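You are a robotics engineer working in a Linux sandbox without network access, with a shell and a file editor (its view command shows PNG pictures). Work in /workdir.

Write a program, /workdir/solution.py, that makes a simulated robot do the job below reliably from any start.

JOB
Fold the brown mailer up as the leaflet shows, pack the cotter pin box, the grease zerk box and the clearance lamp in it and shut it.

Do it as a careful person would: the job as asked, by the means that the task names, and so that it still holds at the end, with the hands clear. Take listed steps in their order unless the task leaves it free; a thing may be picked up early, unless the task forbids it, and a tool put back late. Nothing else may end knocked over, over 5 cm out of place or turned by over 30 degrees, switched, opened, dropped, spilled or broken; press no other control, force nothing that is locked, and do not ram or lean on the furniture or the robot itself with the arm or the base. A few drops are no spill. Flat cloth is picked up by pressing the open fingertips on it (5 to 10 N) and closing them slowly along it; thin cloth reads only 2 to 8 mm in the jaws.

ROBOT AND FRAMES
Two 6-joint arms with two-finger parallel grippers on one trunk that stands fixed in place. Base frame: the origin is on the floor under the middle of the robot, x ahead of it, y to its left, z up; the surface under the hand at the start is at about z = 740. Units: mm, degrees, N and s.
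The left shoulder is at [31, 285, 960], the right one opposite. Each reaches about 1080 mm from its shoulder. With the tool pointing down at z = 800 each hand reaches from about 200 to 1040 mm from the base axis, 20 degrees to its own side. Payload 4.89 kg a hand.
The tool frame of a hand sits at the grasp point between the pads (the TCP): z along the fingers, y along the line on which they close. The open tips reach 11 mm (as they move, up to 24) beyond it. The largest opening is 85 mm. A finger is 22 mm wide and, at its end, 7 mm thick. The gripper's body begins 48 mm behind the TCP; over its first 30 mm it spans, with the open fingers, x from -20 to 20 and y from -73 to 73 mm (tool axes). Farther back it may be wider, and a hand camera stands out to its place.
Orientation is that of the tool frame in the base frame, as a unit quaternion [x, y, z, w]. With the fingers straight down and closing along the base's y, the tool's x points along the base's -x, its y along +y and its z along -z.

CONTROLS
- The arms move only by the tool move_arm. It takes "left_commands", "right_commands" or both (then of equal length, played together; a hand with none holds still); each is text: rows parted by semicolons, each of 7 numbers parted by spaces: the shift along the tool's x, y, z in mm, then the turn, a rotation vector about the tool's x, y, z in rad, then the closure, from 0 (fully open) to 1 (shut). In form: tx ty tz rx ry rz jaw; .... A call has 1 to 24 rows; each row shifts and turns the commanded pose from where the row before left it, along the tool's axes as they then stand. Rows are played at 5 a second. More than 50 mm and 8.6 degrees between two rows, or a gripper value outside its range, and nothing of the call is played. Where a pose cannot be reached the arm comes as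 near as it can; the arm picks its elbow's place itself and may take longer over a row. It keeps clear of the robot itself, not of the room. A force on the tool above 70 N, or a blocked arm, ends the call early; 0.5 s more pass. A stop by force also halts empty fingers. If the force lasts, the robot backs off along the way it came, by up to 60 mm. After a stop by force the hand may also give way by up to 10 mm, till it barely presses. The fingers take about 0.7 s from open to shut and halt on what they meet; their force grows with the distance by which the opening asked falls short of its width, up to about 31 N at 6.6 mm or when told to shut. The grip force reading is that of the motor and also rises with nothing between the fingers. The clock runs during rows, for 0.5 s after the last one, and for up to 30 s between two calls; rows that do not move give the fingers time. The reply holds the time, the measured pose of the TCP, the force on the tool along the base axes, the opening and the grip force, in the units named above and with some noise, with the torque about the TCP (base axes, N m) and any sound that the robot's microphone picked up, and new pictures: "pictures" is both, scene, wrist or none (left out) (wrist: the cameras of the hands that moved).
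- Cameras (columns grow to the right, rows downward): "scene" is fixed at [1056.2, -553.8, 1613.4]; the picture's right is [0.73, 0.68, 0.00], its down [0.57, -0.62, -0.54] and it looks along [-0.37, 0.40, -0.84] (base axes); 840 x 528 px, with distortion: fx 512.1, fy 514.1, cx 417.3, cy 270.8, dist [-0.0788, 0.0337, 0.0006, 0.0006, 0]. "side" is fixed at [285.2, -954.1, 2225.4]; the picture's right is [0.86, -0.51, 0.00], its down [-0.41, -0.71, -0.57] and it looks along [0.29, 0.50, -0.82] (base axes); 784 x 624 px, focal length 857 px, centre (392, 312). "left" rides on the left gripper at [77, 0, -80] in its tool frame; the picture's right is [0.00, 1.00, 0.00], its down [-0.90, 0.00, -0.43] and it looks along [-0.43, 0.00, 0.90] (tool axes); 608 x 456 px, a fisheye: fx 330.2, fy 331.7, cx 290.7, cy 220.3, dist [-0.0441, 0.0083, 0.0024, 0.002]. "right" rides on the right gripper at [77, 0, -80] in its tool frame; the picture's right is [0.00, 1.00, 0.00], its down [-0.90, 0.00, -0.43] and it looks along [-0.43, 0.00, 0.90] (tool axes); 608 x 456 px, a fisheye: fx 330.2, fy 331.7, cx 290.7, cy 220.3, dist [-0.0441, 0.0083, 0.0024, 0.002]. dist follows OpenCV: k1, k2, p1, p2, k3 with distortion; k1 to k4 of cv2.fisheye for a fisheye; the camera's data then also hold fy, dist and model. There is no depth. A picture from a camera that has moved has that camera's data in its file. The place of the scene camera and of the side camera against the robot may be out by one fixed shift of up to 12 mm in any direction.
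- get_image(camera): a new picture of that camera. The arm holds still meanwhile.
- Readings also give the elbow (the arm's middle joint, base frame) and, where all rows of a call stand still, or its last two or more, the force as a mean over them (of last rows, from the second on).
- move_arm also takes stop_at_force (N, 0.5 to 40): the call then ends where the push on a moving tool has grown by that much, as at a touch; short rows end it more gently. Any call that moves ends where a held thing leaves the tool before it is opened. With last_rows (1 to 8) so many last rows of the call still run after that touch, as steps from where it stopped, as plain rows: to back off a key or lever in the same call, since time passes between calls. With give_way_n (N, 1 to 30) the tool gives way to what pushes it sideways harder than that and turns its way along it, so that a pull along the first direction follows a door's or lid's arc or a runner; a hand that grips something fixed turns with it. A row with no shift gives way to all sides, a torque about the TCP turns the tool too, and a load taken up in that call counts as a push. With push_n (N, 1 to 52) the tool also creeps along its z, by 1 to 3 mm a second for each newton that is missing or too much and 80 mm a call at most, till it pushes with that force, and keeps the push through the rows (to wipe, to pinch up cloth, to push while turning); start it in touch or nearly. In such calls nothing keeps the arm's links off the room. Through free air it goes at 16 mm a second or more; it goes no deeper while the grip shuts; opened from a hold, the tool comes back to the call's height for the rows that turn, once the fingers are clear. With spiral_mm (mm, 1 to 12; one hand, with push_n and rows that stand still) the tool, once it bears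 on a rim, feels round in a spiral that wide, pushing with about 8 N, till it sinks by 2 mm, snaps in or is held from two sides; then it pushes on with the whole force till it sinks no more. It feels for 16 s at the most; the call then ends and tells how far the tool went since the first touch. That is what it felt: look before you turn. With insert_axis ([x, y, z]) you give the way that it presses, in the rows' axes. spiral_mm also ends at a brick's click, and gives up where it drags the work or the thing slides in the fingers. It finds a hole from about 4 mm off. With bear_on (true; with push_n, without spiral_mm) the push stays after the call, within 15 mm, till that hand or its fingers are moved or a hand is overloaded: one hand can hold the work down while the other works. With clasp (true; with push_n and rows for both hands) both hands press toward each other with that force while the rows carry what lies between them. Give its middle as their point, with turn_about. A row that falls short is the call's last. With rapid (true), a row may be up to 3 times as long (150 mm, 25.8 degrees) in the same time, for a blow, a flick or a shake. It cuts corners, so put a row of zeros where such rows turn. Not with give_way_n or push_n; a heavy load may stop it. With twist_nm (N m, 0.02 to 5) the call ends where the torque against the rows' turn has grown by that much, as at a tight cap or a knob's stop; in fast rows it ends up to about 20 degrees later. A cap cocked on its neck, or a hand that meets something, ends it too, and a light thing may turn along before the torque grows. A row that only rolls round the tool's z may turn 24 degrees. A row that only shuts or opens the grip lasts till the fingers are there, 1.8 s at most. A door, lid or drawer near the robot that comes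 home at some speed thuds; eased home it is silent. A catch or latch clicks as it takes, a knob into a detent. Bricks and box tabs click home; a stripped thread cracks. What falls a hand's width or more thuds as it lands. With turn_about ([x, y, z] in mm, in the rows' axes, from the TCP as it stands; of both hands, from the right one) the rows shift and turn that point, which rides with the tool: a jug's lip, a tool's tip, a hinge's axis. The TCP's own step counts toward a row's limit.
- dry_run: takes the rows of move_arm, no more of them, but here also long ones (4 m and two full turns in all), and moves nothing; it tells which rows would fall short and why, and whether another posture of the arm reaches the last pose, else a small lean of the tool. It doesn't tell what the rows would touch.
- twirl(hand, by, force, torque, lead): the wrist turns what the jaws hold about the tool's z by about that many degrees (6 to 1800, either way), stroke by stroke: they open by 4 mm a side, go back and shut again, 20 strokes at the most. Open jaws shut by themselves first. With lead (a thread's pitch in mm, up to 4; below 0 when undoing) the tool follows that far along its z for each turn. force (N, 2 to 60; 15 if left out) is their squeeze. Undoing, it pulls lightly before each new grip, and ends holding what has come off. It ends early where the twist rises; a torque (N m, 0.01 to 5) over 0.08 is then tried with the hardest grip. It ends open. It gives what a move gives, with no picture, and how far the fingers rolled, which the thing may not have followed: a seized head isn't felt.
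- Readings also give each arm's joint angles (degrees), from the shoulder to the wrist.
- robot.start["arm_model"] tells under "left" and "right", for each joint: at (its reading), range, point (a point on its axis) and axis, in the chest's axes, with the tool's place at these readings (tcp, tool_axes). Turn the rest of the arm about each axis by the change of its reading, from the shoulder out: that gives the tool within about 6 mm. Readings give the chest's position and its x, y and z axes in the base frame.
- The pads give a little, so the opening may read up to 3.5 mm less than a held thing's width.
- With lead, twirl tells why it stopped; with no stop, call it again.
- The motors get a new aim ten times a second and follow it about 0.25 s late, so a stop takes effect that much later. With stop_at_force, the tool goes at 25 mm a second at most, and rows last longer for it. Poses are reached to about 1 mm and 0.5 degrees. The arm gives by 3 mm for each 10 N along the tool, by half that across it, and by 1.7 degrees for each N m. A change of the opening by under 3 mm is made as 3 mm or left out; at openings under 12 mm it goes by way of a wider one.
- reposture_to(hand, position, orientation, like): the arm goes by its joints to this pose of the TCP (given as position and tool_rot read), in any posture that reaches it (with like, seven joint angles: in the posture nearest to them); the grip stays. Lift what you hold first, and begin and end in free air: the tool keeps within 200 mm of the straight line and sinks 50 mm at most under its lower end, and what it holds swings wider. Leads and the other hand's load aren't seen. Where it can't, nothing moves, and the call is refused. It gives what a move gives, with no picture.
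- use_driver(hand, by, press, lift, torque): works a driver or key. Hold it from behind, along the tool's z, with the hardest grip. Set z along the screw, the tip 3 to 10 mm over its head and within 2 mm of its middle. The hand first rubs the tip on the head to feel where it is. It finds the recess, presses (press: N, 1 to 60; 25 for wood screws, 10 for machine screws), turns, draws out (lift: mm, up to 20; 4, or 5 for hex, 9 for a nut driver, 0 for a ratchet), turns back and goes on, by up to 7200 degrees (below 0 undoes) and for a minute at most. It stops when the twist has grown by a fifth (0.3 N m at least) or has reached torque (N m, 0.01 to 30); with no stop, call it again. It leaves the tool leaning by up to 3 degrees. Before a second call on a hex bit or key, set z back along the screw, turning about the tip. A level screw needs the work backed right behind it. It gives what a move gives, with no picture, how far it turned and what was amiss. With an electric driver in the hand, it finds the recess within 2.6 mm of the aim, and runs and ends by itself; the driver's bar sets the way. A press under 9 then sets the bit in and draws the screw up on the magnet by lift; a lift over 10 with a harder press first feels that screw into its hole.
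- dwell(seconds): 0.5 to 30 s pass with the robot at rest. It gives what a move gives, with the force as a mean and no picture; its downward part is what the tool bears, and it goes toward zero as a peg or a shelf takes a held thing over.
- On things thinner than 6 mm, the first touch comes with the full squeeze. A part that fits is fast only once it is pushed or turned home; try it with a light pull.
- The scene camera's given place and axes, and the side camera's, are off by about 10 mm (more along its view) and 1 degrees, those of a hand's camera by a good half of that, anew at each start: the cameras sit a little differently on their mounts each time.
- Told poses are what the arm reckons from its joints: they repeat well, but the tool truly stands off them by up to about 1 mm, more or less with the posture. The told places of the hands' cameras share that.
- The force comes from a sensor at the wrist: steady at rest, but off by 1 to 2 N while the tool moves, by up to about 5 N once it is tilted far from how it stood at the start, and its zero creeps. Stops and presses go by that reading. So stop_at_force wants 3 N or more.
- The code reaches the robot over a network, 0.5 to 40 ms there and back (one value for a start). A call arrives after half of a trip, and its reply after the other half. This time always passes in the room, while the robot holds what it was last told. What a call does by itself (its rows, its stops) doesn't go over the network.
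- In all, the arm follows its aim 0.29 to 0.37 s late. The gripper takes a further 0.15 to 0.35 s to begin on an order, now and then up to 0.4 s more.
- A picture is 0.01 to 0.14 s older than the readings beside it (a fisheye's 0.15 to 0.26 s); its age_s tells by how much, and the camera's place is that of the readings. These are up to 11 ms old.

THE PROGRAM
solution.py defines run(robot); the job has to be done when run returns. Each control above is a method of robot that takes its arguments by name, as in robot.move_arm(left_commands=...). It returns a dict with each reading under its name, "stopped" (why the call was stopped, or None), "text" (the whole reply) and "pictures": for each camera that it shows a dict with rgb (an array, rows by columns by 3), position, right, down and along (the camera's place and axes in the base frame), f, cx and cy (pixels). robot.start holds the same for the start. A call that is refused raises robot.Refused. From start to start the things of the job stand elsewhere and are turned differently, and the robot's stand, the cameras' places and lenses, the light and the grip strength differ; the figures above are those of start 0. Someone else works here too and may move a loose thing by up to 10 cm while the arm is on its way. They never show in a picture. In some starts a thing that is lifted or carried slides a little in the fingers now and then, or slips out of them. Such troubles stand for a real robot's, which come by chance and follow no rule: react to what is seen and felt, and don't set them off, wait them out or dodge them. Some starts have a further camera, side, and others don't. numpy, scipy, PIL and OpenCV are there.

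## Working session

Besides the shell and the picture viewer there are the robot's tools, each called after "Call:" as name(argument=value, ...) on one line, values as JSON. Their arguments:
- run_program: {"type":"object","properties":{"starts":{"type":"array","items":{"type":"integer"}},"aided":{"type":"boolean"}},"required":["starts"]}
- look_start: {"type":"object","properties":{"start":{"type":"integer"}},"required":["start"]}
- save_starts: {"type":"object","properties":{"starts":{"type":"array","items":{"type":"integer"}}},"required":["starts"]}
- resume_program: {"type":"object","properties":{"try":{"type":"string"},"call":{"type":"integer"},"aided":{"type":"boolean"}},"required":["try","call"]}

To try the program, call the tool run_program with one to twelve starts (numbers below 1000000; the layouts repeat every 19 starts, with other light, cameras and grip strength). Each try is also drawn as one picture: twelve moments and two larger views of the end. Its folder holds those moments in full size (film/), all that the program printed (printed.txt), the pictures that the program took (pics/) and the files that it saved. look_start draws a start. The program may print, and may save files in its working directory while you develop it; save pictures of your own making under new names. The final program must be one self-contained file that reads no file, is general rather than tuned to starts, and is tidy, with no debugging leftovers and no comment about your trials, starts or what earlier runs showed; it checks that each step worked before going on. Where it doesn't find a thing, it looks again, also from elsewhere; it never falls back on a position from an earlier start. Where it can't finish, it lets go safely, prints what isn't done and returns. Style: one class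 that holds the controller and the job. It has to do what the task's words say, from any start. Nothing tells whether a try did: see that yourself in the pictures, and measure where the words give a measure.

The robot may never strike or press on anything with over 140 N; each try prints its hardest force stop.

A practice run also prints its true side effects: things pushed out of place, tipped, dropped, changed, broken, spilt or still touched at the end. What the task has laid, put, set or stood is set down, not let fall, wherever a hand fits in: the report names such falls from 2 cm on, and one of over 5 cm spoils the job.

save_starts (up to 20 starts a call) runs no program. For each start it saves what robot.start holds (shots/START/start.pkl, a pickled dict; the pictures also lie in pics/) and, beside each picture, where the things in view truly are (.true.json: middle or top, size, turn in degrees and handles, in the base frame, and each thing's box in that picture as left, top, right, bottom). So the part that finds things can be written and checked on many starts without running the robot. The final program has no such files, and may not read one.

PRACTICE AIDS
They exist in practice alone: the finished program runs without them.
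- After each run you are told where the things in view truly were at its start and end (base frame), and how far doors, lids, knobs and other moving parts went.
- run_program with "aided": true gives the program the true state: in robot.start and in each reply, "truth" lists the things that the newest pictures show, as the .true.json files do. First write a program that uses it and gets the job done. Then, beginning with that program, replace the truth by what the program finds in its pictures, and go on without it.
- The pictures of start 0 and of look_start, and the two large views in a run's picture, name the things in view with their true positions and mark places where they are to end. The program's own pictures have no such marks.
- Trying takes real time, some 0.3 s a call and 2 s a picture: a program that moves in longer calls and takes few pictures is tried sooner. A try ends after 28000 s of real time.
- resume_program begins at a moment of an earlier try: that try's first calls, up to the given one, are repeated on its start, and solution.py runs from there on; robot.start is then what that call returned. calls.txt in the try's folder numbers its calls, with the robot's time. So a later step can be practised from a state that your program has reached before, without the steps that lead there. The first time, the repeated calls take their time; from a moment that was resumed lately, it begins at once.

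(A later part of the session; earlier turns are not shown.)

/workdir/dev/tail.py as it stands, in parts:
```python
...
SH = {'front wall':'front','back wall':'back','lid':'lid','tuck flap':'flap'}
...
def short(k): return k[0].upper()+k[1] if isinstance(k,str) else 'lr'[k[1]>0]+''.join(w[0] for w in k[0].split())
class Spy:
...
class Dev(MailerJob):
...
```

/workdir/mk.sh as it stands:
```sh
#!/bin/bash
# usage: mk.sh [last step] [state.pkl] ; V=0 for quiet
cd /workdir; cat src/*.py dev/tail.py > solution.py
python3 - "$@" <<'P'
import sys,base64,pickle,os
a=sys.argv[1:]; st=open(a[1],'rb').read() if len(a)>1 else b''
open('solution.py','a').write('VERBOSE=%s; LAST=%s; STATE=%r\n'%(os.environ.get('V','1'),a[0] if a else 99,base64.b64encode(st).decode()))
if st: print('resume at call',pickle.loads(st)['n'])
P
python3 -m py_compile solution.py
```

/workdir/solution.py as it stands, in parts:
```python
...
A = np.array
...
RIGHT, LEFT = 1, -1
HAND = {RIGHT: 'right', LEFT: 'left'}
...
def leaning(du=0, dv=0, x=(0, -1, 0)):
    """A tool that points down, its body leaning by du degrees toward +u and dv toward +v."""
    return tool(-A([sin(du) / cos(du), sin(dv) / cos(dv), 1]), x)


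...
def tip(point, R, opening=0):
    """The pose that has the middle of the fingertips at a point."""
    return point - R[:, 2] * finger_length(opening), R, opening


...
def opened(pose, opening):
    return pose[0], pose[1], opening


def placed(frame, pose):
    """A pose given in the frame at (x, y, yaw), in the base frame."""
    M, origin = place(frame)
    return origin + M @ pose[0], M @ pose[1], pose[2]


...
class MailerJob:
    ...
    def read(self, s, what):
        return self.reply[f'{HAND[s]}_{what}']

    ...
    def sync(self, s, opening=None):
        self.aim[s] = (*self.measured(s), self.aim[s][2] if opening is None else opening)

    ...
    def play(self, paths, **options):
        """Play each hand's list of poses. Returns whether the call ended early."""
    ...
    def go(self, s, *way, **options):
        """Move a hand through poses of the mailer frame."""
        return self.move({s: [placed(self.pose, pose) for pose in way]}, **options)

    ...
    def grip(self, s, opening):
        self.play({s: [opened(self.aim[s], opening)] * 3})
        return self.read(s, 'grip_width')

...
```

```bash
cd /workdir; ls runs/036_start3 runs/036_start3/film; sed -n 165,182p runs/036_start3/log.txt | cut -c1-260; grep -n "def roll\|def pinch\|def lock\|def press\|def seat" dev/lib.py; cat dev/mont.py; ls start0 start0/pics; ls
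```

```text
runs/036_start3:
calls.txt
film
film.png
fits.pkl
log.txt
pics
printed.txt
solution.py
state0.pkl
state1.pkl
state2.pkl
state3.pkl

runs/036_start3/film:
00_0s.png
01_20s.png
02_46s.png
03_66s.png
04_97s.png
05_118s.png
06_150s.png
07_179s.png
08_233s.png
09_278s.png
10_343s.png
11_373s.png
174 t341 lock_side/roll_side r [ 619.1 -155.2  778.6] F[-0.6 -1.9  3.6] w10.4 f5.9
175 t343 roll_side/grip r [ 619.1 -155.7  778.6] F[-1.  -3.9  4.9] w9.2 f35.1
176 t345 roll_side/grip r [ 618.9 -155.7  778.7] F[ 0.  -1.1  0.4] w25.9 f0.2
177 t346 lock_side/roll_side r [ 618.7 -155.   856.2] F[-0.2 -0.9 -0.1] w25.9 f0.0
178 t348 lock_side/press_rim r [ 619.3 -150.8  847.8] F[-0.2 -0.6 -0.1] w0.0 f34.1
179 t351 lock_side/press_rim r [ 619.5 -150.   841.5] F[-2.1 -1.1  5.8] w0.0 f34.3
      >> stopped in row 13 (right hand): the force on the tool changed by as much as was asked; the commanded pose now lies on the row's line, as far along as the tool got
180 t353 lock_side/press_rim r [ 565.8 -276.7  931.4] F[-0.1 -0.6 -0.1] w0.0 f34.0
181 t355 release_front/grip l [566.5 -13.3 798.1] F[-0.5  0.   0.7] w30.0 f0.1
182 t357 lock_side/release_front l [540.8 163.4 932.2] F[-0.5 -0.4  0.1] w30.0 f0.2
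183 t360 inspect/park l [ 575.2  163.3 1017.3] F[-0.2  0.2  0.2] w0.0 f35.4 | r [ 582.9 -287.  1014.2] F[1.3 0.3 0.5] w0.0 f33.5
184 t361 look/wait 
# 186 loc ok [625.6 -59.4 -88.8] 0.74 err [1.6 1.6 0.2] Ba84/? Li0/? ro90/51 rr92/47 ri88/63
# == 3 left side wall call 186
187 t366 lock_side/grip_front r [ 569.1 -107.7  801.8] F[ 2.7  3.2 11.4] w42.5 f2.6
188 t372 grip_front/grip r [ 568.8 -109.   797.6] F[1.5 0.2 1.4] w40.0 f20.6
189 t373 lock_side/grip_front r [ 569.  -109.3  796.5] F[1.8 0.5 1.2] w40.0 f20.1
# EXPECT the front wall is not in the fingers
201:def roll_side(d,s):
203:    def roll(f,w=58):
import sys,cv2,numpy as np
def mont(files,out='/workdir/v/a.png',cols=2,h=456):
    ims=[]
    for f in files:
        crop=None
        if '@' in f: f,c=f.split('@'); crop=[int(x) for x in c.split(',')]
        im=cv2.imread(f)
        if crop: im=im[crop[1]:crop[3],crop[0]:crop[2]]
        im=cv2.resize(im,(int(im.shape[1]*h/im.shape[0]),h),interpolation=cv2.INTER_CUBIC); cv2.putText(im,f.split('/')[-1],(5,14),0,.5,(0,0,255),1); ims.append(im)
    rows=[np.hstack(ims[i:i+cols]) for i in range(0,len(ims),cols)]; W=max(r.shape[1] for r in rows)
    cv2.imwrite(out,np.vstack([np.pad(r,((0,0),(0,W-r.shape[1]),(0,0))) for r in rows]))
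if __name__=='__main__': mont(sys.argv[3:],cols=int(sys.argv[1]),h=int(sys.argv[2]))
start0:
pics

start0/pics:
000_left.json
000_left.png
000_right.json
000_right.png
000_scene.json
000_scene.png
000_side.json
000_side.png
__pycache__
dev
geo.py
last.sh
mk.sh
pics
runs
shots
solution.py
src
start0
v
```

```bash
cd /workdir; grep -l "heard" runs/*/printed.txt runs/*/log.txt 2>/dev/null | head -50; grep -h -B2 "heard" runs/0[0-2]*/printed.txt 2>/dev/null | cut -c1-220 | head -90
```

```text
runs/026_start12/printed.txt
runs/027_start12/printed.txt
runs/035_start12/log.txt
runs/036_start14/log.txt
runs/036_start7/log.txt
z78 [92.  -3.  78.2] F[0.  0.1 0.7]  F=90 B=84 lfe=-9 rfe=90 rbe=90 lo=0 ro=90 rt=76 ri=104 LID=1 rw=1 | [573.0, -40.0, 742.0] yaw -89.0 tilt 0
z77 [91.9 -3.  77.7] F[0.2 0.4 2.3]  F=90 B=84 lfe=-9 rfe=90 rbe=90 lo=0 ro=90 rt=79 ri=100 LID=1 rw=1 | [574.0, -40.0, 742.0] yaw -89.0 tilt 0
   >> ['heard: click, click']
--
35 [-100.7   -5.4  111.1] F[-1.1  0.2  1.1]  F=90 lfe=90 rfe=90 rbe=90 lo=90 lt=20 li=13 ro=90 rt=93 ri=86 lw=0 | [573.0, -40.0, 742.0] yaw -89.0 tilt 0
125 [-81.9  -4.9  43.4] F[0.5 1.8 2. ]  F=90 lfe=90 rfe=90 lbe=99 lo=90 lt=89 li=33 ro=90 rt=93 ri=86 lw=0 | [573.0, -40.0, 742.0] yaw -89.0 tilt 0
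   >> ['heard: click, click', 'stopped in row 1 (left hand): the held thing left the tool; the commanded pose is now the measured one']
```

```bash
cd /workdir; cat runs/026_start12/printed.txt | cut -c1-200 | tail -30; cat runs/027_start12/printed.txt | cut -c1-200 | tail -24; sed -n 195,240p dev/lib.py | cut -c1-240
```

```text
 F=90 B=84 lfe=-9 rfe=90 rbe=90 lo=0 ro=90 rt=75 ri=105 LID=1 rw=1 | [573.0, -40.0, 742.0] yaw -89.0 tilt 0
z79 [92.2 -3.1 78.9] F[ 0.3  0.4 -0.1]  F=90 B=84 lfe=-9 rfe=90 rbe=90 lo=0 ro=90 rt=75 ri=104 LID=1 rw=1 | [573.0, -40.0, 742.0] yaw -89.0 tilt 0
z78 [92.  -3.  78.2] F[0.  0.1 0.7]  F=90 B=84 lfe=-9 rfe=90 rbe=90 lo=0 ro=90 rt=76 ri=104 LID=1 rw=1 | [573.0, -40.0, 742.0] yaw -89.0 tilt 0
z77 [91.9 -3.  77.7] F[0.2 0.4 2.3]  F=90 B=84 lfe=-9 rfe=90 rbe=90 lo=0 ro=90 rt=79 ri=100 LID=1 rw=1 | [574.0, -40.0, 742.0] yaw -89.0 tilt 0
   >> ['heard: click, click']
z76 [92.1 -3.1 77.3] F[ 0.2 -0.1  4.9]  F=90 B=88 lfe=-9 rfe=90 rbe=90 lo=0 ro=90 rt=80 ri=99 LID=1 rw=1 | [573.0, -40.0, 742.0] yaw -89.0 tilt 0
z75 [92.  -3.1 77.2] F[ 0.5 -0.8  7.5]  F=90 B=88 lfe=-9 rfe=90 rbe=90 lo=0 ro=90 rt=80 ri=99 LID=1 rw=1 | [573.0, -40.0, 742.0] yaw -89.0 tilt 0
z74 [92.  -3.1 77.2] F[ 0.6 -0.5  7.5]  F=90 B=88 lfe=-9 rfe=90 rbe=90 lo=0 ro=90 rt=80 ri=99 LID=1 rw=1 | [573.0, -40.0, 742.0] yaw -89.0 tilt 0
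z72 [91.7 -3.  77. ] F[ 0.1 -1.5 11.6]  F=90 B=88 lfe=-9 rfe=90 rbe=90 lo=0 ro=90 rt=80 ri=99 LID=1 rw=1 | [573.0, -40.0, 742.0] yaw -89.0 tilt 0
   off right 6.514923818860451
z70 [91.5 -2.8 76.5] F[ 0.  -4.2 16.6]  F=90 B=88 lfe=-9 rfe=90 rbe=90 lo=0 ro=90 rt=84 ri=96 LID=1 rw=1 | [573.0, -40.0, 742.0] yaw -89.0 tilt 0
   off right 8.039524771646397
z68 [91.1 -2.9 76. ] F[ 0.  -3.3 19.7]  F=90 B=88 lfe=-9 rfe=90 rbe=90 lo=0 ro=90 rt=90 ri=90 LID=1 rw=1 | [574.0, -40.0, 742.0] yaw -89.0 tilt 0
   off right 9.631521465504308
z66 [91.1 -2.9 75.6] F[-0.8 -3.3 22.5]  F=90 B=88 lfe=-9 rfe=90 rbe=90 lo=0 ro=90 rt=94 ri=86 LID=1 rw=1 | [573.0, -40.0, 742.0] yaw -89.0 tilt 0
 F=90 B=88 lfe=-9 rfe=90 rbe=90 lo=0 ro=90 rt=93 ri=86 LID=1 rw=1 | [573.0, -40.0, 742.0] yaw -89.0 tilt 0
 F=90 lfe=-9 rfe=90 rbe=90 lo=0 ro=90 rt=93 ri=86 LID=-4 rw=1 tuck=1 | [574.0, -40.0, 742.0] yaw -89.0 tilt 0
 F=90 B=88 lfe=-9 rfe=90 rbe=90 lo=0 ro=90 rt=93 ri=86 LID=1 rw=1 | [573.0, -40.0, 742.0] yaw -89.0 tilt 0
grip [ 38.  -56.4  36.7] F[0.3 0.1 3.2]  F=90 B=88 lfe=-9 rfe=90 rbe=90 li=0 ro=90 rt=93 ri=86 LID=1 rw=1 | [573.0, -40.0, 742.0] yaw -89.0 tilt 0
back ear [-61.3  43.8  36.9] F[-0.9 -2.4  0.1]  F=90 B=89 rfe=90 lbe=172 rbe=90 lo=0 ro=90 rt=93 ri=86 LID=1 lw=0 | [575.0, -41.0, 741.0] yaw -90.0 tilt 0
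rest [-118.1   21.5   20.4] F[ 0.7  0.8 -1.2]  F=90 lfe=-9 rfe=90 lbe=101 rbe=90 lo=0 lt=0 li=0 ro=90 rt=93 ri=86 | [573.0, -40.0, 742.0] yaw -89.0 tilt 0
front ear [-65.2 -28.8  46.1] F[-0.6  1.3 -0.7]  F=90 B=89 lfe=155 rfe=90 lbe=101 rbe=90 lo=0 ro=90 rt=93 ri=86 lw=0 | [573.0, -40.0, 742.0] yaw -89.0 tilt 0
rest [-118.8  -24.6   45.6] F[ 0.8  1.3 -0.8]  F=90 lfe=89 rfe=90 lbe=101 rbe=90 lo=0 lt=0 ro=90 rt=93 ri=86 lw=0 | [573.0, -40.0, 742.0] yaw -89.0 tilt 0
tilted [-284.9  -25.7   15.1] F[ 0.6  1.5 -0.8]  F=90 B=89 lfe=89 rfe=90 rbe=90 lt=0 li=0 ro=90 rt=93 ri=86 LID=1 | [573.0, -41.0, 755.0] yaw -89.0 tilt 8
on finger [-239.9  -25.5   15.3] F[-0.6  0.5 -1.2]  F=90 B=89 rfe=90 rbe=90 lo=10 lt=5 li=5 ro=90 rt=93 ri=86 LID=1 | [573.0, -40.0, 742.0] yaw -89.0 tilt 0
97 [-88.3 -25.9 126.7] F[-0.6  1.7 -0.4]  F=90 lfe=90 rfe=90 rbe=90 lo=90 lt=8 li=7 ro=90 rt=93 ri=86 lw=0 | [573.0, -40.0, 742.0] yaw -89.0 tilt 0
35 [-100.7   -5.4  111.1] F[-1.1  0.2  1.1]  F=90 lfe=90 rfe=90 rbe=90 lo=90 lt=20 li=13 ro=90 rt=93 ri=86 lw=0 | [573.0, -40.0, 742.0] yaw -89.0 tilt 0
125 [-81.9  -4.9  43.4] F[0.5 1.8 2. ]  F=90 lfe=90 rfe=90 lbe=99 lo=90 lt=89 li=33 ro=90 rt=93 ri=86 lw=0 | [573.0, -40.0, 742.0] yaw -89.0 tilt 0
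   >> ['heard: click, click', 'stopped in row 1 (left hand): the held thing left the tool; the commanded pose is now the measured one']
shut 9.1 [-94.9  -5.   14.1] F[-1.  -0.2 -0.3]  F=90 lfe=90 rfe=90 lbe=90 rbe=90 lo=90 lt=81 li=99 ro=90 rt=93 ri=86 | [573.0, -40.0, 742.0] yaw -89.0 tilt 0
open [-94.9  -5.   14.1] F[ 0.2 -0.  -0.5]  F=90 lfe=90 rfe=90 lbe=90 rbe=90 lo=90 lt=81 li=98 ro=90 rt=93 ri=86 | [573.0, -40.0, 742.0] yaw -89.0 tilt 0
pressed [-89.4  -4.7  75.6] F[ 0.3 -0.8  3.5] stopped in row 13 (left hand): the force on the tool changed F=90 lfe=90 rfe=90 lbe=90 lo=90 lt=95 li=86 ro=90 rt=93 ri=86 lw=0 | [573.0, -40.0, 742.0] ya
 F=90 rfe=90 rbe=90 lo=90 lt=94 li=85 ro=90 rt=93 ri=86 LID=1 lw=0 | [573.0, -40.0, 742.0] yaw -89.0 tilt 0
 lfe=90 rfe=90 lbe=90 lo=90 lt=94 li=85 ro=90 rt=93 ri=86 LID=1 lw=0 rw=1 tuck=1 | [572.0, -40.0, 741.0] yaw -89.0 tilt 0
    def tilt(a):
        Q=rax(d.M@[0,-s,0],a); c=d.W(-s*99,0,0); return c+Q@(g-c),Q@G,1.
    d.play({h:d.chain(h,[(p+d.M@[45*s,0,60],R),(p+d.M@[45*s,0,0],)])})
    arc(d,o,tilt,0,8,step=2); rep(d,'tilted',h)
    d.go(h,p,step=15); arc(d,o,tilt,8,0,step=2); rep(d,'on finger',h)
    arc(d,h,lift,14,97); rep(d,97,h)
def roll_side(d,s):
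    h,o=HAND[s],HAND[-s]; V=-5
    def roll(f,w=58):
        R=d.tool(lean(s*I(f,[100,150],[15,0]),-5),[0,-1,0])
        t=min(f*.75,90)
        S=A([s*(98.2-6.8*sin(t)),V,74.6+6.8*cos(t)]); n=A([s*cos(f),0,sin(f)]); r=I(f,[0,90,180],[50,48,45])
        return touch1(d,S+r*A([-s*sin(f),0,cos(f)])+1.5*n,n,R,w,s),R,1-w/85
    p,R,_=roll(15,0)
    d.go(h,p,R)
    p,R,j=roll(35)
    d.go(h,p,R,j,n=3); d.go(h,n=3); rep(d,35,h)
    arc(d,h,roll,35,125); rep(d,125,h,cams=('scene',o))
    R=d.tool(lean(0,-5),[0,-1,0])
    for w,z in ((46,32),(37,24),(29,17),(20,13),(10,14)):
        d.go(h,d.tcp((s*(100-w/2),V,z),R,(0,0,ztip(w))),R,1-w/85,n=2); d.go(h,n=1)
    d.go(h,j=1.,n=3); rep(d,'shut %s'%d.r[h+'_grip_width'],h)
    d.go(h,j=.7,n=3); rep(d,'open',h)
    d.go(h,d.tcp((s*95,V,90),R)); d.go(h,d.tcp((s*90,V,84),R),j=1.,n=4)
    d.go(h,d.tcp((s*90,V,65),R),step=1.5,stop_at_force=20); rep(d,'pressed',h)
    d.go(h,d.p[h]+[0,0,50]); d.look('',('scene',))
def grip_front(d,s):
    o=HAND[-s]; RL=d.tool(lean(-25*s,0),[-s,0,0])
    d.play({o:d.chain(o,[(d.tcp((-110*s,-58,140),RL),RL,.55),(d.tcp((-70*s,-58,110),RL),),(d.tcp((-38*s,-57,37),RL),)])})
    d.go(o,j=1.,n=2); d.go(o,d.tcp((-38*s,-56.5,36),RL),n=2); rep(d,'grip',o); d.mailer()
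def ungrip(d,o):
    d.go(o,j=.6,n=3); d.go(o,d.p[o]-d.R[o][:,2]*90)
def pack(d,h,name,u0,u1):
    t=d.T[name]; L,W,H=t['size']; c=A([*t['centre'][:2],740.]); yaw=(t['yaw']+90)%180-90
    RP=d.tool(lean(0,-12),[0,-1,0]); R=rz(yaw-(d.T['brown mailer']['yaw']+90))@RP
    off=A([0,0,ztip(W)]); j=lambda w:1-w/85; z=5
    d.play({h:d.chain(h,[([*d.p[h][:2],max(d.p[h][2],1020)],None,j(W+24)),(c+[0,0,280],R),(c+[0,0,z]-R@off,)])})
    d.go(h,j=j(W-2.5),n=3); d.st('gripped',h); print(d.r[h+'_finger_force'])
    d.play({h:d.chain(h,[(d.p[h]+[0,0,130],),(d.tcp((-170*(1 if h=='left' else -1),-30,130),RP,off),RP),(d.tcp((u0,-10,110),RP,off),),(d.tcp((u0,4,z+3+8),RP,off),)])}); d.st('over',h)
    d.go(h,d.tcp((u0,4,z+3-2),RP,off),step=1,stop_at_force=3); d.st('down',h); print(d.tip(h,off))
    d.go(h,j=j(W+8),n=3); d.go(h,d.p[h]+[0,0,25])
    if u1!=u0:
        k=np.sign(u1); d.go(h,j=1.,n=3)
        d.play({h:d.chain(h,[(d.tcp((u0-k*(W/2+18),4,32),RP),),(d.tcp((u0-k*(W/2+18),4,9),RP),),(d.tcp((u1-k*(W/2+11),4,9),RP),),(d.tcp((u1-k*(W/2+16),4,12),RP),)],step=8)})
    d.play({h:d.chain(h,[(d.tcp((0,-15,110),RP),),(d.tcp((-220*(1 if h=='left' else -1),-30,150),RP),)])})
    d.look('',('scene','side',h)); t=d.T[name]; print(name,d.L(t['centre']),t['yaw'],t['tilt'])
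```

View /workdir/runs/036_start3/film/10_343s.png

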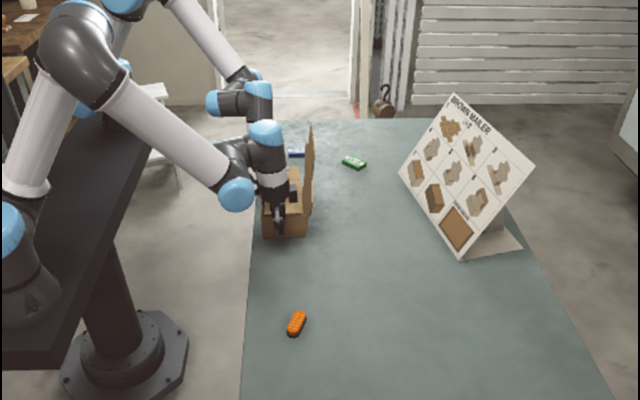

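```bash
cd /workdir; cat >> dev/tail.py <<'E'
def tr(job,label='',cam='scene'):
    job.robot.new={}; job.robot.get_image(camera=cam); n=job.robot.new
    print(label,' '.join('%s%.0f'%(short(v),n['brown mailer '+k]['now']) for k,v in SH.items() if 'brown mailer '+k in n and abs(n['brown mailer '+k]['now'])>0.5),'|',*(['%s %.1f t%s'%(A(n['brown mailer']['centre']),n['brown mailer']['yaw'],n['brown mailer'].get('tilt'))] if 'brown mailer' in n else []),job.robot.n)
def restore(robot,n,**kw):
    job=Dev(Spy(robot)); st=pickle.loads(base64.b64decode(STATE)); st.pop('i'); st.pop('n'); st.pop('aim'); job.__dict__.update(st); job.robot.n=n; job.step='exp'
    for s in HAND: job.sync(s,0 if job.read(s,'finger_force')>15 else job.read(s,'grip_width'))
    job.__dict__.update(kw); return job
E
cat > ex.sh <<'E'
#!/bin/bash
# usage: ex.sh exp.py state.pkl
cd /workdir; ./mk.sh 99 $2 >/dev/null; cat $1 >> solution.py; python3 -m py_compile solution.py
E
chmod +x ex.sh
cat > dev/e1.py <<'E'
def run(robot):
    j=restore(robot,168,pose=A([624.7,-59.9,-89.])); s=RIGHT
    tr(j,'125')
    R = leaning(0, -5)
    for opening, w in ((46, 32), (37, 24), (29, 17), (20, 13), (10, 14)):
        j.play({s: [placed(j.pose, tip((s * (100 - opening / 2), -5, w), R, opening))] * 4}); tr(j,opening)
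    print(j.grip(s, 0)); tr(j,'shut'); tr(j,'shut','left')
    j.grip(s, 26); tr(j,'open')
    j.go(s, opened(tip((95 * s, -5, 92), R), 26)); tr(j,'up'); tr(j,'up','left');  tr(j,'up','right')
    j.play({s: [placed(j.pose, tip((91 * s, -5, 84), R))] * 5})
    j.go(s, tip((91 * s, -5, 65), R), step=1.5, stop_at_force=20); print(j.reply['text'][-300:]); tr(j,'pressed'); tr(j,'pressed','left'); tr(j,'pressed','right')
E
./ex.sh dev/e1.py runs/036_start3/state2.pkl
```

```text
(no output)
```

Call:
resume_program(try="036_start3", call=168, aided=true)

```text
start 3: the program ran to its end; ended at 353 s after 25 calls; force stops 0; side effects: order box front is still touched; order box right roll is still touched; picture: runs/037_start3/film.png
truly, at the start (base frame, mm): brown mailer middle [793.0, -116.0, 741.0], turned 158.0 degrees; cotter pin box middle [625.0, 197.0, 748.0], turned 165.0 degrees; brown mailer inside top [792.0, -120.0, 743.0], turned 158.0 degrees; grease zerk box middle [852.0, 198.0, 748.0], turned -45.0 degrees; clearance lamp middle [655.0, -458.0, 748.0], turned -112.0 degrees; brown mailer right lid wing middle [619.0, -245.0, 741.0], turned to 0.0 degrees (shut 90.0, open 0.0); brown mailer right back ear middle [648.0, -157.0, 741.0], turned to 0.0 degrees (shut 90.0, open 0.0); brown mailer right inner wall middle [594.0, -37.0, 741.0], turned to 0.0 degrees (shut 90.0, open 0.0); brown mailer right front ear middle [715.0, 13.0, 741.0], turned to -0.0 degrees (shut 90.0, open 0.0); brown mailer right wall top middle [631.0, -52.0, 741.0], turned to 0.0 degrees (shut 90.0, open 0.0); brown mailer lid middle [725.0, -288.0, 741.0], turned to -0.0 degrees (shut 90.0, open 0.0); brown mailer tuck flap middle [693.0,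 -369.0, 741.0], turned to -0.0 degrees (shut 90.0, open 0.0); brown mailer right outer wall middle [668.0, -66.0, 741.0], turned to -0.0 degrees (shut 90.0, open 0.0); brown mailer back wall middle [759.0, -203.0, 741.0], turned to -0.0 degrees (shut 90.0, open 0.0)
truly, at the end (base frame, mm): brown mailer middle [624.0, -61.0, 742.0], turned -89.0 degrees; cotter pin box middle [675.0, 276.0, 748.0], turned -179.0 degrees; brown mailer inside top [628.0, -61.0, 743.0], turned -89.0 degrees; grease zerk box middle [852.0, 198.0, 748.0], turned -45.0 degrees; clearance lamp middle [655.0, -458.0, 748.0], turned -112.0 degrees; brown mailer right wall top middle [626.0, -156.0, 815.0], turned to 89.2 degrees (shut 90.0, open 0.0); brown mailer front wall middle [568.0, -62.0, 778.0], turned to 89.9 degrees (shut 90.0, open 0.0); brown mailer right inner wall middle [626.0, -152.0, 779.0], turned to 90.2 degrees (shut 90.0, open 0.0); brown mailer right outer wall middle [626.0, -159.0, 778.0], turned to 89.6 degrees (shut 90.0, open 0.0); brown mailer right front ear middle [595.0, -157.0, 777.0], turned to 89.5 degrees (shut 90.0, open 0.0); brown mailer right back ear middle [659.0, -155.0, 777.0], turned to 89.5 degrees (shut 90.0, open 0.0); brown mailer left front ear middle [562.0, 58.0, 777.0], turned to -7.5 degrees (shut 90.0, open 0.0); brown mailer right lid wing middle [686.0, -174.0, 869.0], turned to 1.4 degrees (shut 90.0, open 0.0); brown mailer lid middle [684.0, -59.0, 869.0], turned to 0.9 degrees (shut 90.0, open 0.0); brown mailer left outer wall middle [621.0, 74.0, 742.0], turned to 0.4 degrees (shut 90.0, open 0.0); brown mailer back wall middle [682.0, -60.0, 778.0], turned to 87.9 degrees (shut 90.0, open 0.0)
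truly, parts that move: brown mailer right lid wing turns from 90 (shut) to 0 (open) degrees: 0 at the start, -0.5 to 1.5 on the way, 1.4 at the end; brown mailer right back ear turns from 90 (shut) to 0 (open) degrees: 0 at the start, -21.5 to 156.1 on the way, 89.5 at the end; brown mailer right inner wall turns from 90 (shut) to 0 (open) degrees: 0 at the start, 0 to 110.1 on the way, 90.2 at the end; brown mailer right front ear turns from 90 (shut) to 0 (open) degrees: -0 at the start, -18.6 to 154.4 on the way, 89.5 at the end; brown mailer right wall top turns from 90 (shut) to 0 (open) degrees: 0 at the start, 0 to 89.2 on the way, 89.2 at the end; brown mailer lid turns from 90 (shut) to 0 (open) degrees: -0 at the start, -1 to 8.9 on the way, 0.9 at the end; brown mailer tuck flap turns from 90 (shut) to 0 (open) degrees: -0 at the start, -0 to 0.6 on the way, 0.6 at the end; brown mailer right outer wall turns from 90 (shut) to 0 (open) degrees: -0 at the start, -0.1 to 90.4 on the way, 89.6 at the end
125 Fr90 Ba82 Li1 rfe90 rbe90 ro90 rr73 ri50 rw2 lfe-8 | [624. -61. 742.] -89.0 t0 169
46 Fr90 Ba83 Li1 rfe90 rbe90 ro90 rr76 ri64 rw2 lfe-8 | [624. -60. 742.] -89.0 t0 171
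37 Fr90 Ba83 Li1 rfe90 rbe90 ro90 rr78 ri73 rw2 lfe-8 | [624. -60. 742.] -89.0 t0 173
29 Fr90 Ba83 rfe90 rbe90 ro90 rr81 ri80 rw1 lfe-8 lbe-9 | [624. -60. 742.] -89.0 t0 175
20 Fr90 Ba83 rfe90 rbe90 ro90 rr81 ri88 rw1 lfe-8 lbe-9 | [624. -60. 742.] -89.0 t0 177
10 Fr90 Ba83 rfe90 rbe90 ro90 rr69 ri109 rw1 lfe-8 lbe-9 | [624. -61. 742.] -89.0 t0 179
9.2
shut Fr90 Ba83 rfe90 rbe90 ro90 rr70 ri110 rw1 lfe-8 lbe-9 | [624. -60. 742.] -89.0 t0 181
shut Fr90 Ba83 rfe90 rbe90 ro90 rr70 ri110 rw1 lfe-8 lbe-9 | [624. -60. 742.] -89.0 t0 182
open Fr90 Ba83 rfe90 rbe90 ro90 rr70 ri109 rw1 lfe-8 lbe-9 | [624. -61. 742.] -89.0 t0 184
up Fr90 Ba83 Li1 rfe90 rbe90 ro90 rr70 ri109 rw1 lfe-8 | [624. -61. 742.] -89.0 t0 186
up Fr90 Ba83 Li1 rfe90 rbe90 ro90 rr70 ri109 rw1 lfe-8 | [624. -61. 742.] -89.0 t0 187
up Fr90 Ba83 Li1 rfe90 rbe90 ro90 rr70 ri109 rw1 lfe-8 | [624. -61. 742.] -89.0 t0 188
of: [160.0, -180.0]
chest position: [0.0, 0.1, 960.1]
chest axes: [[1.0, 0.0, 0.0], [0.0, 1.0, 0.0], [0.0, 0.0, 1.0]]
heard: click, click
stopped in row 13 (right hand): the force on the tool changed by as much as was asked; the commanded pose now lies on the row's line, as far along as the tool got
pressed Fr90 Ba88 Li1 rfe90 rbe90 ro90 rr89 ri90 rw1 lfe-8 | [624. -61. 742.] -89.0 t0 191
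pressed Fr90 Ba88 Li1 rfe90 rbe90 ro90 rr89 ri90 rw1 lfe-8 | [624. -61. 742.] -89.0 t0 192
pressed Fr90 Ba88 Li1 rfe90 rbe90 ro90 rr89 ri90 rw1 lfe-8 | [624. -61. 742.] -89.0 t0 193
```

```bash
cd /workdir; cat > dev/e1.py <<'E'
def run(robot):
    j=restore(robot,168,pose=A([624.7,-59.9,-89.])); s=RIGHT
    R = leaning(0, -5)
    def st(l): tr(j,'%s w%s f%s F%s %s'%(l,j.read(s,'grip_width'),j.read(s,'finger_force'),j.read(s,'ft_force'),re.findall('heard.*|stopped.*',j.reply['text'])))
    for opening, w in ((46, 32), (37, 24), (29, 19), (20, 16), (14,13), (10, 12), (10,10), (0,10),(0,9),(0,8),(0,7)):
        j.play({s: [placed(j.pose, tip((s * (100 - max(opening,10) / 2), -5, w), R, opening))] * 4})
        if opening<25: st((opening,w))
    j.grip(s, 26); st('open')
E
./ex.sh dev/e1.py runs/036_start3/state2.pkl
```

```text
(no output)
```

Call:
resume_program(try="036_start3", call=168, aided=true)

```text
start 3: the program ran to its end; ended at 356 s after 23 calls; force stops 0; side effects: order box front is still touched; picture: runs/038_start3/film.png
truly, at the start (base frame, mm): brown mailer middle [793.0, -116.0, 741.0], turned 158.0 degrees; cotter pin box middle [625.0, 197.0, 748.0], turned 165.0 degrees; brown mailer inside top [792.0, -120.0, 743.0], turned 158.0 degrees; grease zerk box middle [852.0, 198.0, 748.0], turned -45.0 degrees; clearance lamp middle [655.0, -458.0, 748.0], turned -112.0 degrees; brown mailer right lid wing middle [619.0, -245.0, 741.0], turned to 0.0 degrees (shut 90.0, open 0.0); brown mailer right back ear middle [648.0, -157.0, 741.0], turned to 0.0 degrees (shut 90.0, open 0.0); brown mailer right inner wall middle [594.0, -37.0, 741.0], turned to 0.0 degrees (shut 90.0, open 0.0); brown mailer right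 front ear middle [715.0, 13.0, 741.0], turned to -0.0 degrees (shut 90.0, open 0.0); brown mailer right wall top middle [631.0, -52.0, 741.0], turned to 0.0 degrees (shut 90.0, open 0.0); brown mailer lid middle [725.0, -288.0, 741.0], turned to -0.0 degrees (shut 90.0, open 0.0); brown mailer tuck flap middle [693.0, -369.0, 741.0], turned to -0.0 degrees (shut 90.0, open 0.0); brown mailer right outer wall middle [668.0, -66.0, 741.0], turned to -0.0 degrees (shut 90.0, open 0.0); brown mailer back wall middle [759.0, -203.0, 741.0], turned to -0.0 degrees (shut 90.0, open 0.0)
truly, at the end (base frame, mm): brown mailer middle [624.0, -61.0, 742.0], turned -89.0 degrees; cotter pin box middle [675.0, 276.0, 748.0], turned -179.0 degrees; brown mailer inside top [628.0, -61.0, 743.0], turned -89.0 degrees; grease zerk box middle [852.0, 198.0, 748.0], turned -45.0 degrees; clearance lamp middle [655.0, -458.0, 748.0], turned -112.0 degrees; brown mailer right outer wall middle [626.0, -159.0, 778.0], turned to 89.8 degrees (shut 90.0, open 0.0); brown mailer right inner wall middle [626.0, -152.0, 781.0], turned to 106.7 degrees (shut 90.0, open 0.0); brown mailer right front ear middle [595.0, -156.0, 777.0], turned to 89.5 degrees (shut 90.0, open 0.0); brown mailer right wall top middle [626.0, -156.0, 816.0], turned to 72.5 degrees (shut 90.0, open 0.0); brown mailer right back ear middle [662.0, -155.0, 779.0], turned to 89.6 degrees (shut 90.0, open 0.0); brown mailer front wall middle [568.0, -62.0, 778.0], turned to 89.9 degrees (shut 90.0, open 0.0); brown mailer left front ear middle [562.0, 58.0, 777.0], turned to -7.5 degrees (shut 90.0, open 0.0); brown mailer back wall middle [685.0, -59.0, 778.0], turned to 83.0 degrees (shut 90.0, open 0.0); brown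 mailer left outer wall middle [621.0, 74.0, 742.0], turned to 0.4 degrees (shut 90.0, open 0.0); brown mailer right lid wing middle [697.0, -173.0, 868.0], turned to 1.4 degrees (shut 90.0, open 0.0); brown mailer left back ear middle [686.0, 60.0, 776.0], turned to -8.6 degrees (shut 90.0, open 0.0)
truly, parts that move: brown mailer right lid wing turns from 90 (shut) to 0 (open) degrees: 0 at the start, 0 to 1.5 on the way, 1.4 at the end; brown mailer right back ear turns from 90 (shut) to 0 (open) degrees: 0 at the start, 0 to 89.9 on the way, 89.6 at the end; brown mailer right inner wall turns from 90 (shut) to 0 (open) degrees: 0 at the start, 0 to 107.9 on the way, 106.7 at the end; brown mailer right front ear turns from 90 (shut) to 0 (open) degrees: -0 at the start, -0 to 89.9 on the way, 89.5 at the end; brown mailer right wall top turns from 90 (shut) to 0 (open) degrees: 0 at the start, 0 to 81.2 on the way, 72.5 at the end; brown mailer lid turns from 90 (shut) to 0 (open) degrees: -0 at the start, -0 to 1.1 on the way, 1 at the end; brown mailer tuck flap turns from 90 (shut) to 0 (open) degrees: -0 at the start, -0 to -0 on the way, -0 at the end; brown mailer right outer wall turns from 90 (shut) to 0 (open) degrees: -0 at the start, -0 to 90.3 on the way, 89.8 at the end
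(20, 16) w20.0 f1.1 F[-0.1, -0.9, 0.7] [] Fr90 Ba83 rfe90 rbe90 ro89 rr72 ri98 rw1 lfe-8 lbe-9 | [624. -61. 742.] -89.0 t0 174
(14, 13) w14.8 f2.1 F[0.6, -2.2, 3.4] [] Fr90 Ba83 rfe90 rbe90 ro90 rr71 ri104 rw1 lfe-8 lbe-9 | [624. -60. 742.] -89.0 t0 176
(10, 12) w10.0 f1.6 F[-0.5, -1.7, -0.7] [] Fr90 Ba83 rfe90 rbe90 ro90 rr72 ri108 rw1 lfe-8 lbe-9 | [624. -61. 742.] -89.0 t0 179
(10, 10) w10.0 f1.5 F[-0.3, -2.0, 1.7] [] Fr90 Ba83 rfe90 rbe90 ro90 rr72 ri107 rw1 lfe-8 lbe-9 | [624. -60. 742.] -89.0 t0 181
(0, 10) w9.2 f43.5 F[-0.8, -3.1, 4.0] [] Fr90 Ba83 rfe90 rbe90 ro90 rr72 ri108 rw1 lfe-8 lbe-9 | [624. -60. 742.] -89.0 t0 183
(0, 9) w9.2 f43.9 F[0.3, -4.1, 1.1] [] Fr90 Ba83 rfe90 rbe90 ro90 rr72 ri108 rw1 lfe-8 lbe-9 | [624. -60. 742.] -89.0 t0 185
(0, 8) w9.2 f43.4 F[-1.0, -2.8, 3.9] [] Fr90 Ba83 rfe90 rbe90 ro90 rr72 ri108 rw1 lfe-8 lbe-9 | [624. -60. 742.] -89.0 t0 187
(0, 7) w9.2 f43.9 F[-1.8, -3.9, 7.4] [] Fr90 Ba83 rfe90 rbe90 ro90 rr72 ri108 rw1 lfe-8 lbe-9 | [624. -60. 742.] -89.0 t0 189
open w25.9 f0.1 F[0.2, -0.7, -0.1] [] Fr90 Ba83 rfe90 rbe90 ro90 rr72 ri107 rw1 lfe-8 lbe-9 | [624. -61. 742.] -89.0 t0 191
```

```bash
cd /workdir; cat > dev/e1.py <<'E'
def run(robot):
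    j=restore(robot,175,pose=A([624.7,-59.9,-89.])); s=RIGHT
    R = leaning(0, -5)
    def st(l): tr(j,'%s w%s f%s F%s %s'%(l,j.read(s,'grip_width'),j.read(s,'finger_force'),j.read(s,'ft_force'),re.findall('heard.*|stopped.*',j.reply['text'])))
    st('shut')
    j.grip(s, 26); st('open')
    j.go(s, opened(tip((95 * s, -5, 92), R), 26)); st('up')
    j.play({s: [placed(j.pose, tip((91 * s, -5, 84), R))] * 5}); st('closed')
    for w in (80,79,78,77,76,75,74,72,70):
        j.go(s, tip((91 * s, -5, w), R)); st(w)
    tr(j,'','left')
E
./ex.sh dev/e1.py runs/036_start3/state2.pkl
```

```text
(no output)
```

Call:
resume_program(try="036_start3", call=175, aided=true)

```text
start 3: the program ran to its end; ended at 358 s after 26 calls; force stops 0; side effects: order box front is still touched; order box right roll is still touched; order box right inner is still touched; picture: runs/039_start3/film.png
truly, at the start (base frame, mm): brown mailer middle [793.0, -116.0, 741.0], turned 158.0 degrees; cotter pin box middle [625.0, 197.0, 748.0], turned 165.0 degrees; brown mailer inside top [792.0, -120.0, 743.0], turned 158.0 degrees; grease zerk box middle [852.0, 198.0, 748.0], turned -45.0 degrees; clearance lamp middle [655.0, -458.0, 748.0], turned -112.0 degrees; brown mailer right lid wing middle [619.0, -245.0, 741.0], turned to 0.0 degrees (shut 90.0, open 0.0); brown mailer right back ear middle [648.0, -157.0, 741.0], turned to 0.0 degrees (shut 90.0, open 0.0); brown mailer right inner wall middle [594.0, -37.0, 741.0], turned to 0.0 degrees (shut 90.0, open 0.0); brown mailer right front ear middle [715.0, 13.0, 741.0], turned to -0.0 degrees (shut 90.0, open 0.0); brown mailer right wall top middle [631.0, -52.0, 741.0], turned to 0.0 degrees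 (shut 90.0, open 0.0); brown mailer lid middle [725.0, -288.0, 741.0], turned to -0.0 degrees (shut 90.0, open 0.0); brown mailer tuck flap middle [693.0, -369.0, 741.0], turned to -0.0 degrees (shut 90.0, open 0.0); brown mailer right outer wall middle [668.0, -66.0, 741.0], turned to -0.0 degrees (shut 90.0, open 0.0); brown mailer back wall middle [759.0, -203.0, 741.0], turned to -0.0 degrees (shut 90.0, open 0.0)
truly, at the end (base frame, mm): brown mailer middle [624.0, -61.0, 742.0], turned -89.0 degrees; cotter pin box middle [675.0, 276.0, 748.0], turned -179.0 degrees; brown mailer inside top [628.0, -61.0, 743.0], turned -89.0 degrees; grease zerk box middle [852.0, 198.0, 748.0], turned -45.0 degrees; clearance lamp middle [655.0, -458.0, 748.0], turned -112.0 degrees; brown mailer right wall top middle [626.0, -156.0, 815.0], turned to 80.3 degrees (shut 90.0, open 0.0); brown mailer front wall middle [568.0, -62.0, 778.0], turned to 90.0 degrees (shut 90.0, open 0.0); brown mailer right inner wall middle [626.0, -152.0, 780.0], turned to 99.0 degrees (shut 90.0, open 0.0); brown mailer right outer wall middle [626.0, -159.0, 778.0], turned to 89.7 degrees (shut 90.0, open 0.0); brown mailer right front ear middle [595.0, -157.0, 777.0], turned to 89.5 degrees (shut 90.0, open 0.0); brown mailer right back ear middle [659.0, -155.0, 778.0], turned to 89.5 degrees (shut 90.0, open 0.0); brown mailer left front ear middle [562.0, 58.0, 777.0], turned to -7.5 degrees (shut 90.0, open 0.0); brown mailer right lid wing middle [686.0, -174.0, 869.0], turned to 1.4 degrees (shut 90.0, open 0.0); brown mailer lid middle [685.0, -60.0, 870.0], turned to 0.8 degrees (shut 90.0, open 0.0); brown mailer left outer wall middle [621.0, 74.0, 743.0], turned to 0.4 degrees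 (shut 90.0, open 0.0); brown mailer back wall middle [682.0, -60.0, 779.0], turned to 87.9 degrees (shut 90.0, open 0.0)
truly, parts that move: brown mailer right lid wing turns from 90 (shut) to 0 (open) degrees: 0 at the start, 0 to 1.5 on the way, 1.4 at the end; brown mailer right back ear turns from 90 (shut) to 0 (open) degrees: 0 at the start, 0 to 90.2 on the way, 89.5 at the end; brown mailer right inner wall turns from 90 (shut) to 0 (open) degrees: 0 at the start, 0 to 110.1 on the way, 99 at the end; brown mailer right front ear turns from 90 (shut) to 0 (open) degrees: -0 at the start, -0 to 90 on the way, 89.5 at the end; brown mailer right wall top turns from 90 (shut) to 0 (open) degrees: 0 at the start, 0 to 80.3 on the way, 80.3 at the end; brown mailer lid turns from 90 (shut) to 0 (open) degrees: -0 at the start, -0 to 1.1 on the way, 0.8 at the end; brown mailer tuck flap turns from 90 (shut) to 0 (open) degrees: -0 at the start, -0 to -0 on the way, -0 at the end; brown mailer right outer wall turns from 90 (shut) to 0 (open) degrees: -0 at the start, -0 to 90.3 on the way, 89.7 at the end
shut w9.2 f34.9 F[-1.0, -3.9, 4.9] [] Fr90 Ba83 rfe90 rbe90 ro90 rr70 ri110 rw1 lfe-8 lbe-9 | [624. -60. 742.] -89.0 t0 176
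open w25.9 f0.1 F[-0.2, -1.3, -0.2] [] Fr90 Ba83 rfe90 rbe90 ro90 rr70 ri109 rw1 lfe-8 lbe-9 | [624. -61. 742.] -89.0 t0 178
up w25.9 f0.0 F[-0.2, -0.6, -0.6] [] Fr90 Ba83 Li1 rfe90 rbe90 ro90 rr70 ri109 rw1 lfe-8 | [624. -61. 742.] -89.0 t0 180
closed w0.0 f33.7 F[-0.2, -0.9, -0.1] [] Fr90 Ba83 Li1 rfe90 rbe90 ro90 rr70 ri109 rw1 lfe-8 | [624. -61. 742.] -89.0 t0 182
80 w0.0 f33.9 F[0.4, -0.8, 0.3] [] Fr90 Ba83 Li1 rfe90 rbe90 ro90 rr70 ri109 rw1 lfe-8 | [624. -61. 742.] -89.0 t0 184
79 w0.0 f34.4 F[0.2, -0.5, 2.1] [] Fr90 Ba83 Li1 rfe90 rbe90 ro90 rr70 ri109 rw1 lfe-8 | [624. -61. 742.] -89.0 t0 186
78 w0.0 f33.9 F[0.5, -0.7, 2.7] [] Fr90 Ba83 Li1 rfe90 rbe90 ro90 rr72 ri108 rw1 lfe-8 | [624. -61. 742.] -89.0 t0 188
77 w0.0 f34.2 F[0.1, -0.4, 3.8] [] Fr90 Ba83 Li1 rfe90 rbe90 ro90 rr74 ri105 rw1 lfe-8 | [624. -61. 742.] -89.0 t0 190
76 w0.0 f33.6 F[-0.1, -0.5, 4.8] [] Fr90 Ba83 Li1 rfe90 rbe90 ro90 rr77 ri102 rw1 lfe-8 | [624. -61. 742.] -89.0 t0 192
75 w0.0 f34.5 F[0.0, -0.5, 6.2] ['heard: click, click'] Fr90 Ba84 Li1 rfe90 rbe90 ro90 rr80 ri99 rw1 lfe-8 | [624. -61. 742.] -89.0 t0 194
74 w0.0 f33.8 F[-0.3, 1.3, 7.2] [] Fr90 Ba88 Li1 rfe90 rbe90 ro90 rr80 ri99 rw1 lfe-8 | [624. -61. 742.] -89.0 t0 196
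72 w0.0 f34.2 F[-1.2, -0.6, 10.8] [] Fr90 Ba88 Li1 rfe90 rbe90 ro90 rr80 ri99 rw1 lfe-8 | [624. -61. 742.] -89.0 t0 198
70 w0.0 f33.3 F[-1.5, 5.4, 13.0] [] Fr90 Ba88 Li1 rfe90 rbe90 ro90 rr80 ri99 rw1 lfe-8 | [624. -61. 742.] -89.0 t0 200
 Fr90 Ba88 Li1 rfe90 rbe90 ro90 rr80 ri99 rw1 lfe-8 | [624. -61. 742.] -89.0 t0 201
```

```bash
cd /workdir; cat runs/039_start3/log.txt | cut -c1-150; grep -A1 press_rim runs/037_start3/log.txt;  tail -5 runs/037_start3/log.txt | cut -c1-150
```

```text
177 t346 _run_code/grip r [ 619.  -155.7  778.8] F[-0.2 -1.3 -0.2] w25.9 f0.1
179 t347 _run_module_as_main/_run_code r [ 619.1 -154.2  855.2] F[-0.2 -0.6 -0.6] w25.9 f0.0
181 t349 _run_module_as_main/_run_code r [ 619.4 -150.3  847.1] F[-0.2 -0.9 -0.1] w0.0 f33.7
183 t350 _run_module_as_main/_run_code r [ 619.3 -150.3  843.3] F[ 0.4 -0.8  0.3] w0.0 f33.9
185 t351 _run_module_as_main/_run_code r [ 619.3 -150.3  842.9] F[ 0.2 -0.5  2.1] w0.0 f34.4
187 t352 _run_module_as_main/_run_code r [ 619.2 -150.2  842.4] F[ 0.5 -0.7  2.7] w0.0 f33.9
189 t353 _run_module_as_main/_run_code r [ 619.4 -150.1  841.8] F[ 0.1 -0.4  3.8] w0.0 f34.2
191 t354 _run_module_as_main/_run_code r [ 619.4 -150.   841.3] F[-0.1 -0.5  4.8] w0.0 f33.6
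193 t355 _run_module_as_main/_run_code r [ 619.4 -149.7  840.8] F[ 0.  -0.5  6.2] w0.0 f34.5
      >> heard: click, click
195 t356 _run_module_as_main/_run_code r [ 619.3 -149.9  840.7] F[-0.3  1.3  7.2] w0.0 f33.8
197 t356 _run_module_as_main/_run_code r [ 619.3 -149.7  840.1] F[-1.2 -0.6 10.8] w0.0 f34.2
199 t358 _run_module_as_main/_run_code r [ 619.4 -148.4  839.4] F[-1.5  5.4 13. ] w0.0 f33.3
185 t348 _run_module_as_main/_run_code r [ 619.4 -155.1  855.3] F[-0.1 -0.6 -0.4] w25.9 f0.0
189 t350 _run_module_as_main/_run_code r [ 619.6 -150.8  847.2] F[ 0.2 -0.9  0.1] w0.0 f33.9
190 t353 _run_module_as_main/_run_code r [ 619.7 -150.1  840.4] F[-0.3 -0.1  3.1] w0.0 f34.0
      >> heard: click, click
      >> stopped in row 13 (right hand): the force on the tool changed by as much as was asked; the commanded pose now lies on the row's line, as far 
```

```bash
cd /workdir; cat > dev/e1.py <<'E'
def run(robot):
    j=restore(robot,179,pose=A([624.7,-59.9,-89.])); s=RIGHT
    R = leaning(0, -5)
    def st(l): tr(j,'%s z%s w%s f%s F%s %s'%(l,j.read(s,'position'),j.read(s,'grip_width'),j.read(s,'finger_force'),j.read(s,'ft_force'),re.findall('heard.*|stopped.*',j.reply['text'])))
    st('pressed'); tr(j,'','left'); tr(j,'','right')
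    for w in (75,72,70,68,66,64):
        j.go(s, tip((91 * s, -5, w), R)); st(w)
    tr(j,'','left')
E
./ex.sh dev/e1.py runs/036_start3/state2.pkl
```

```text
(no output)
```

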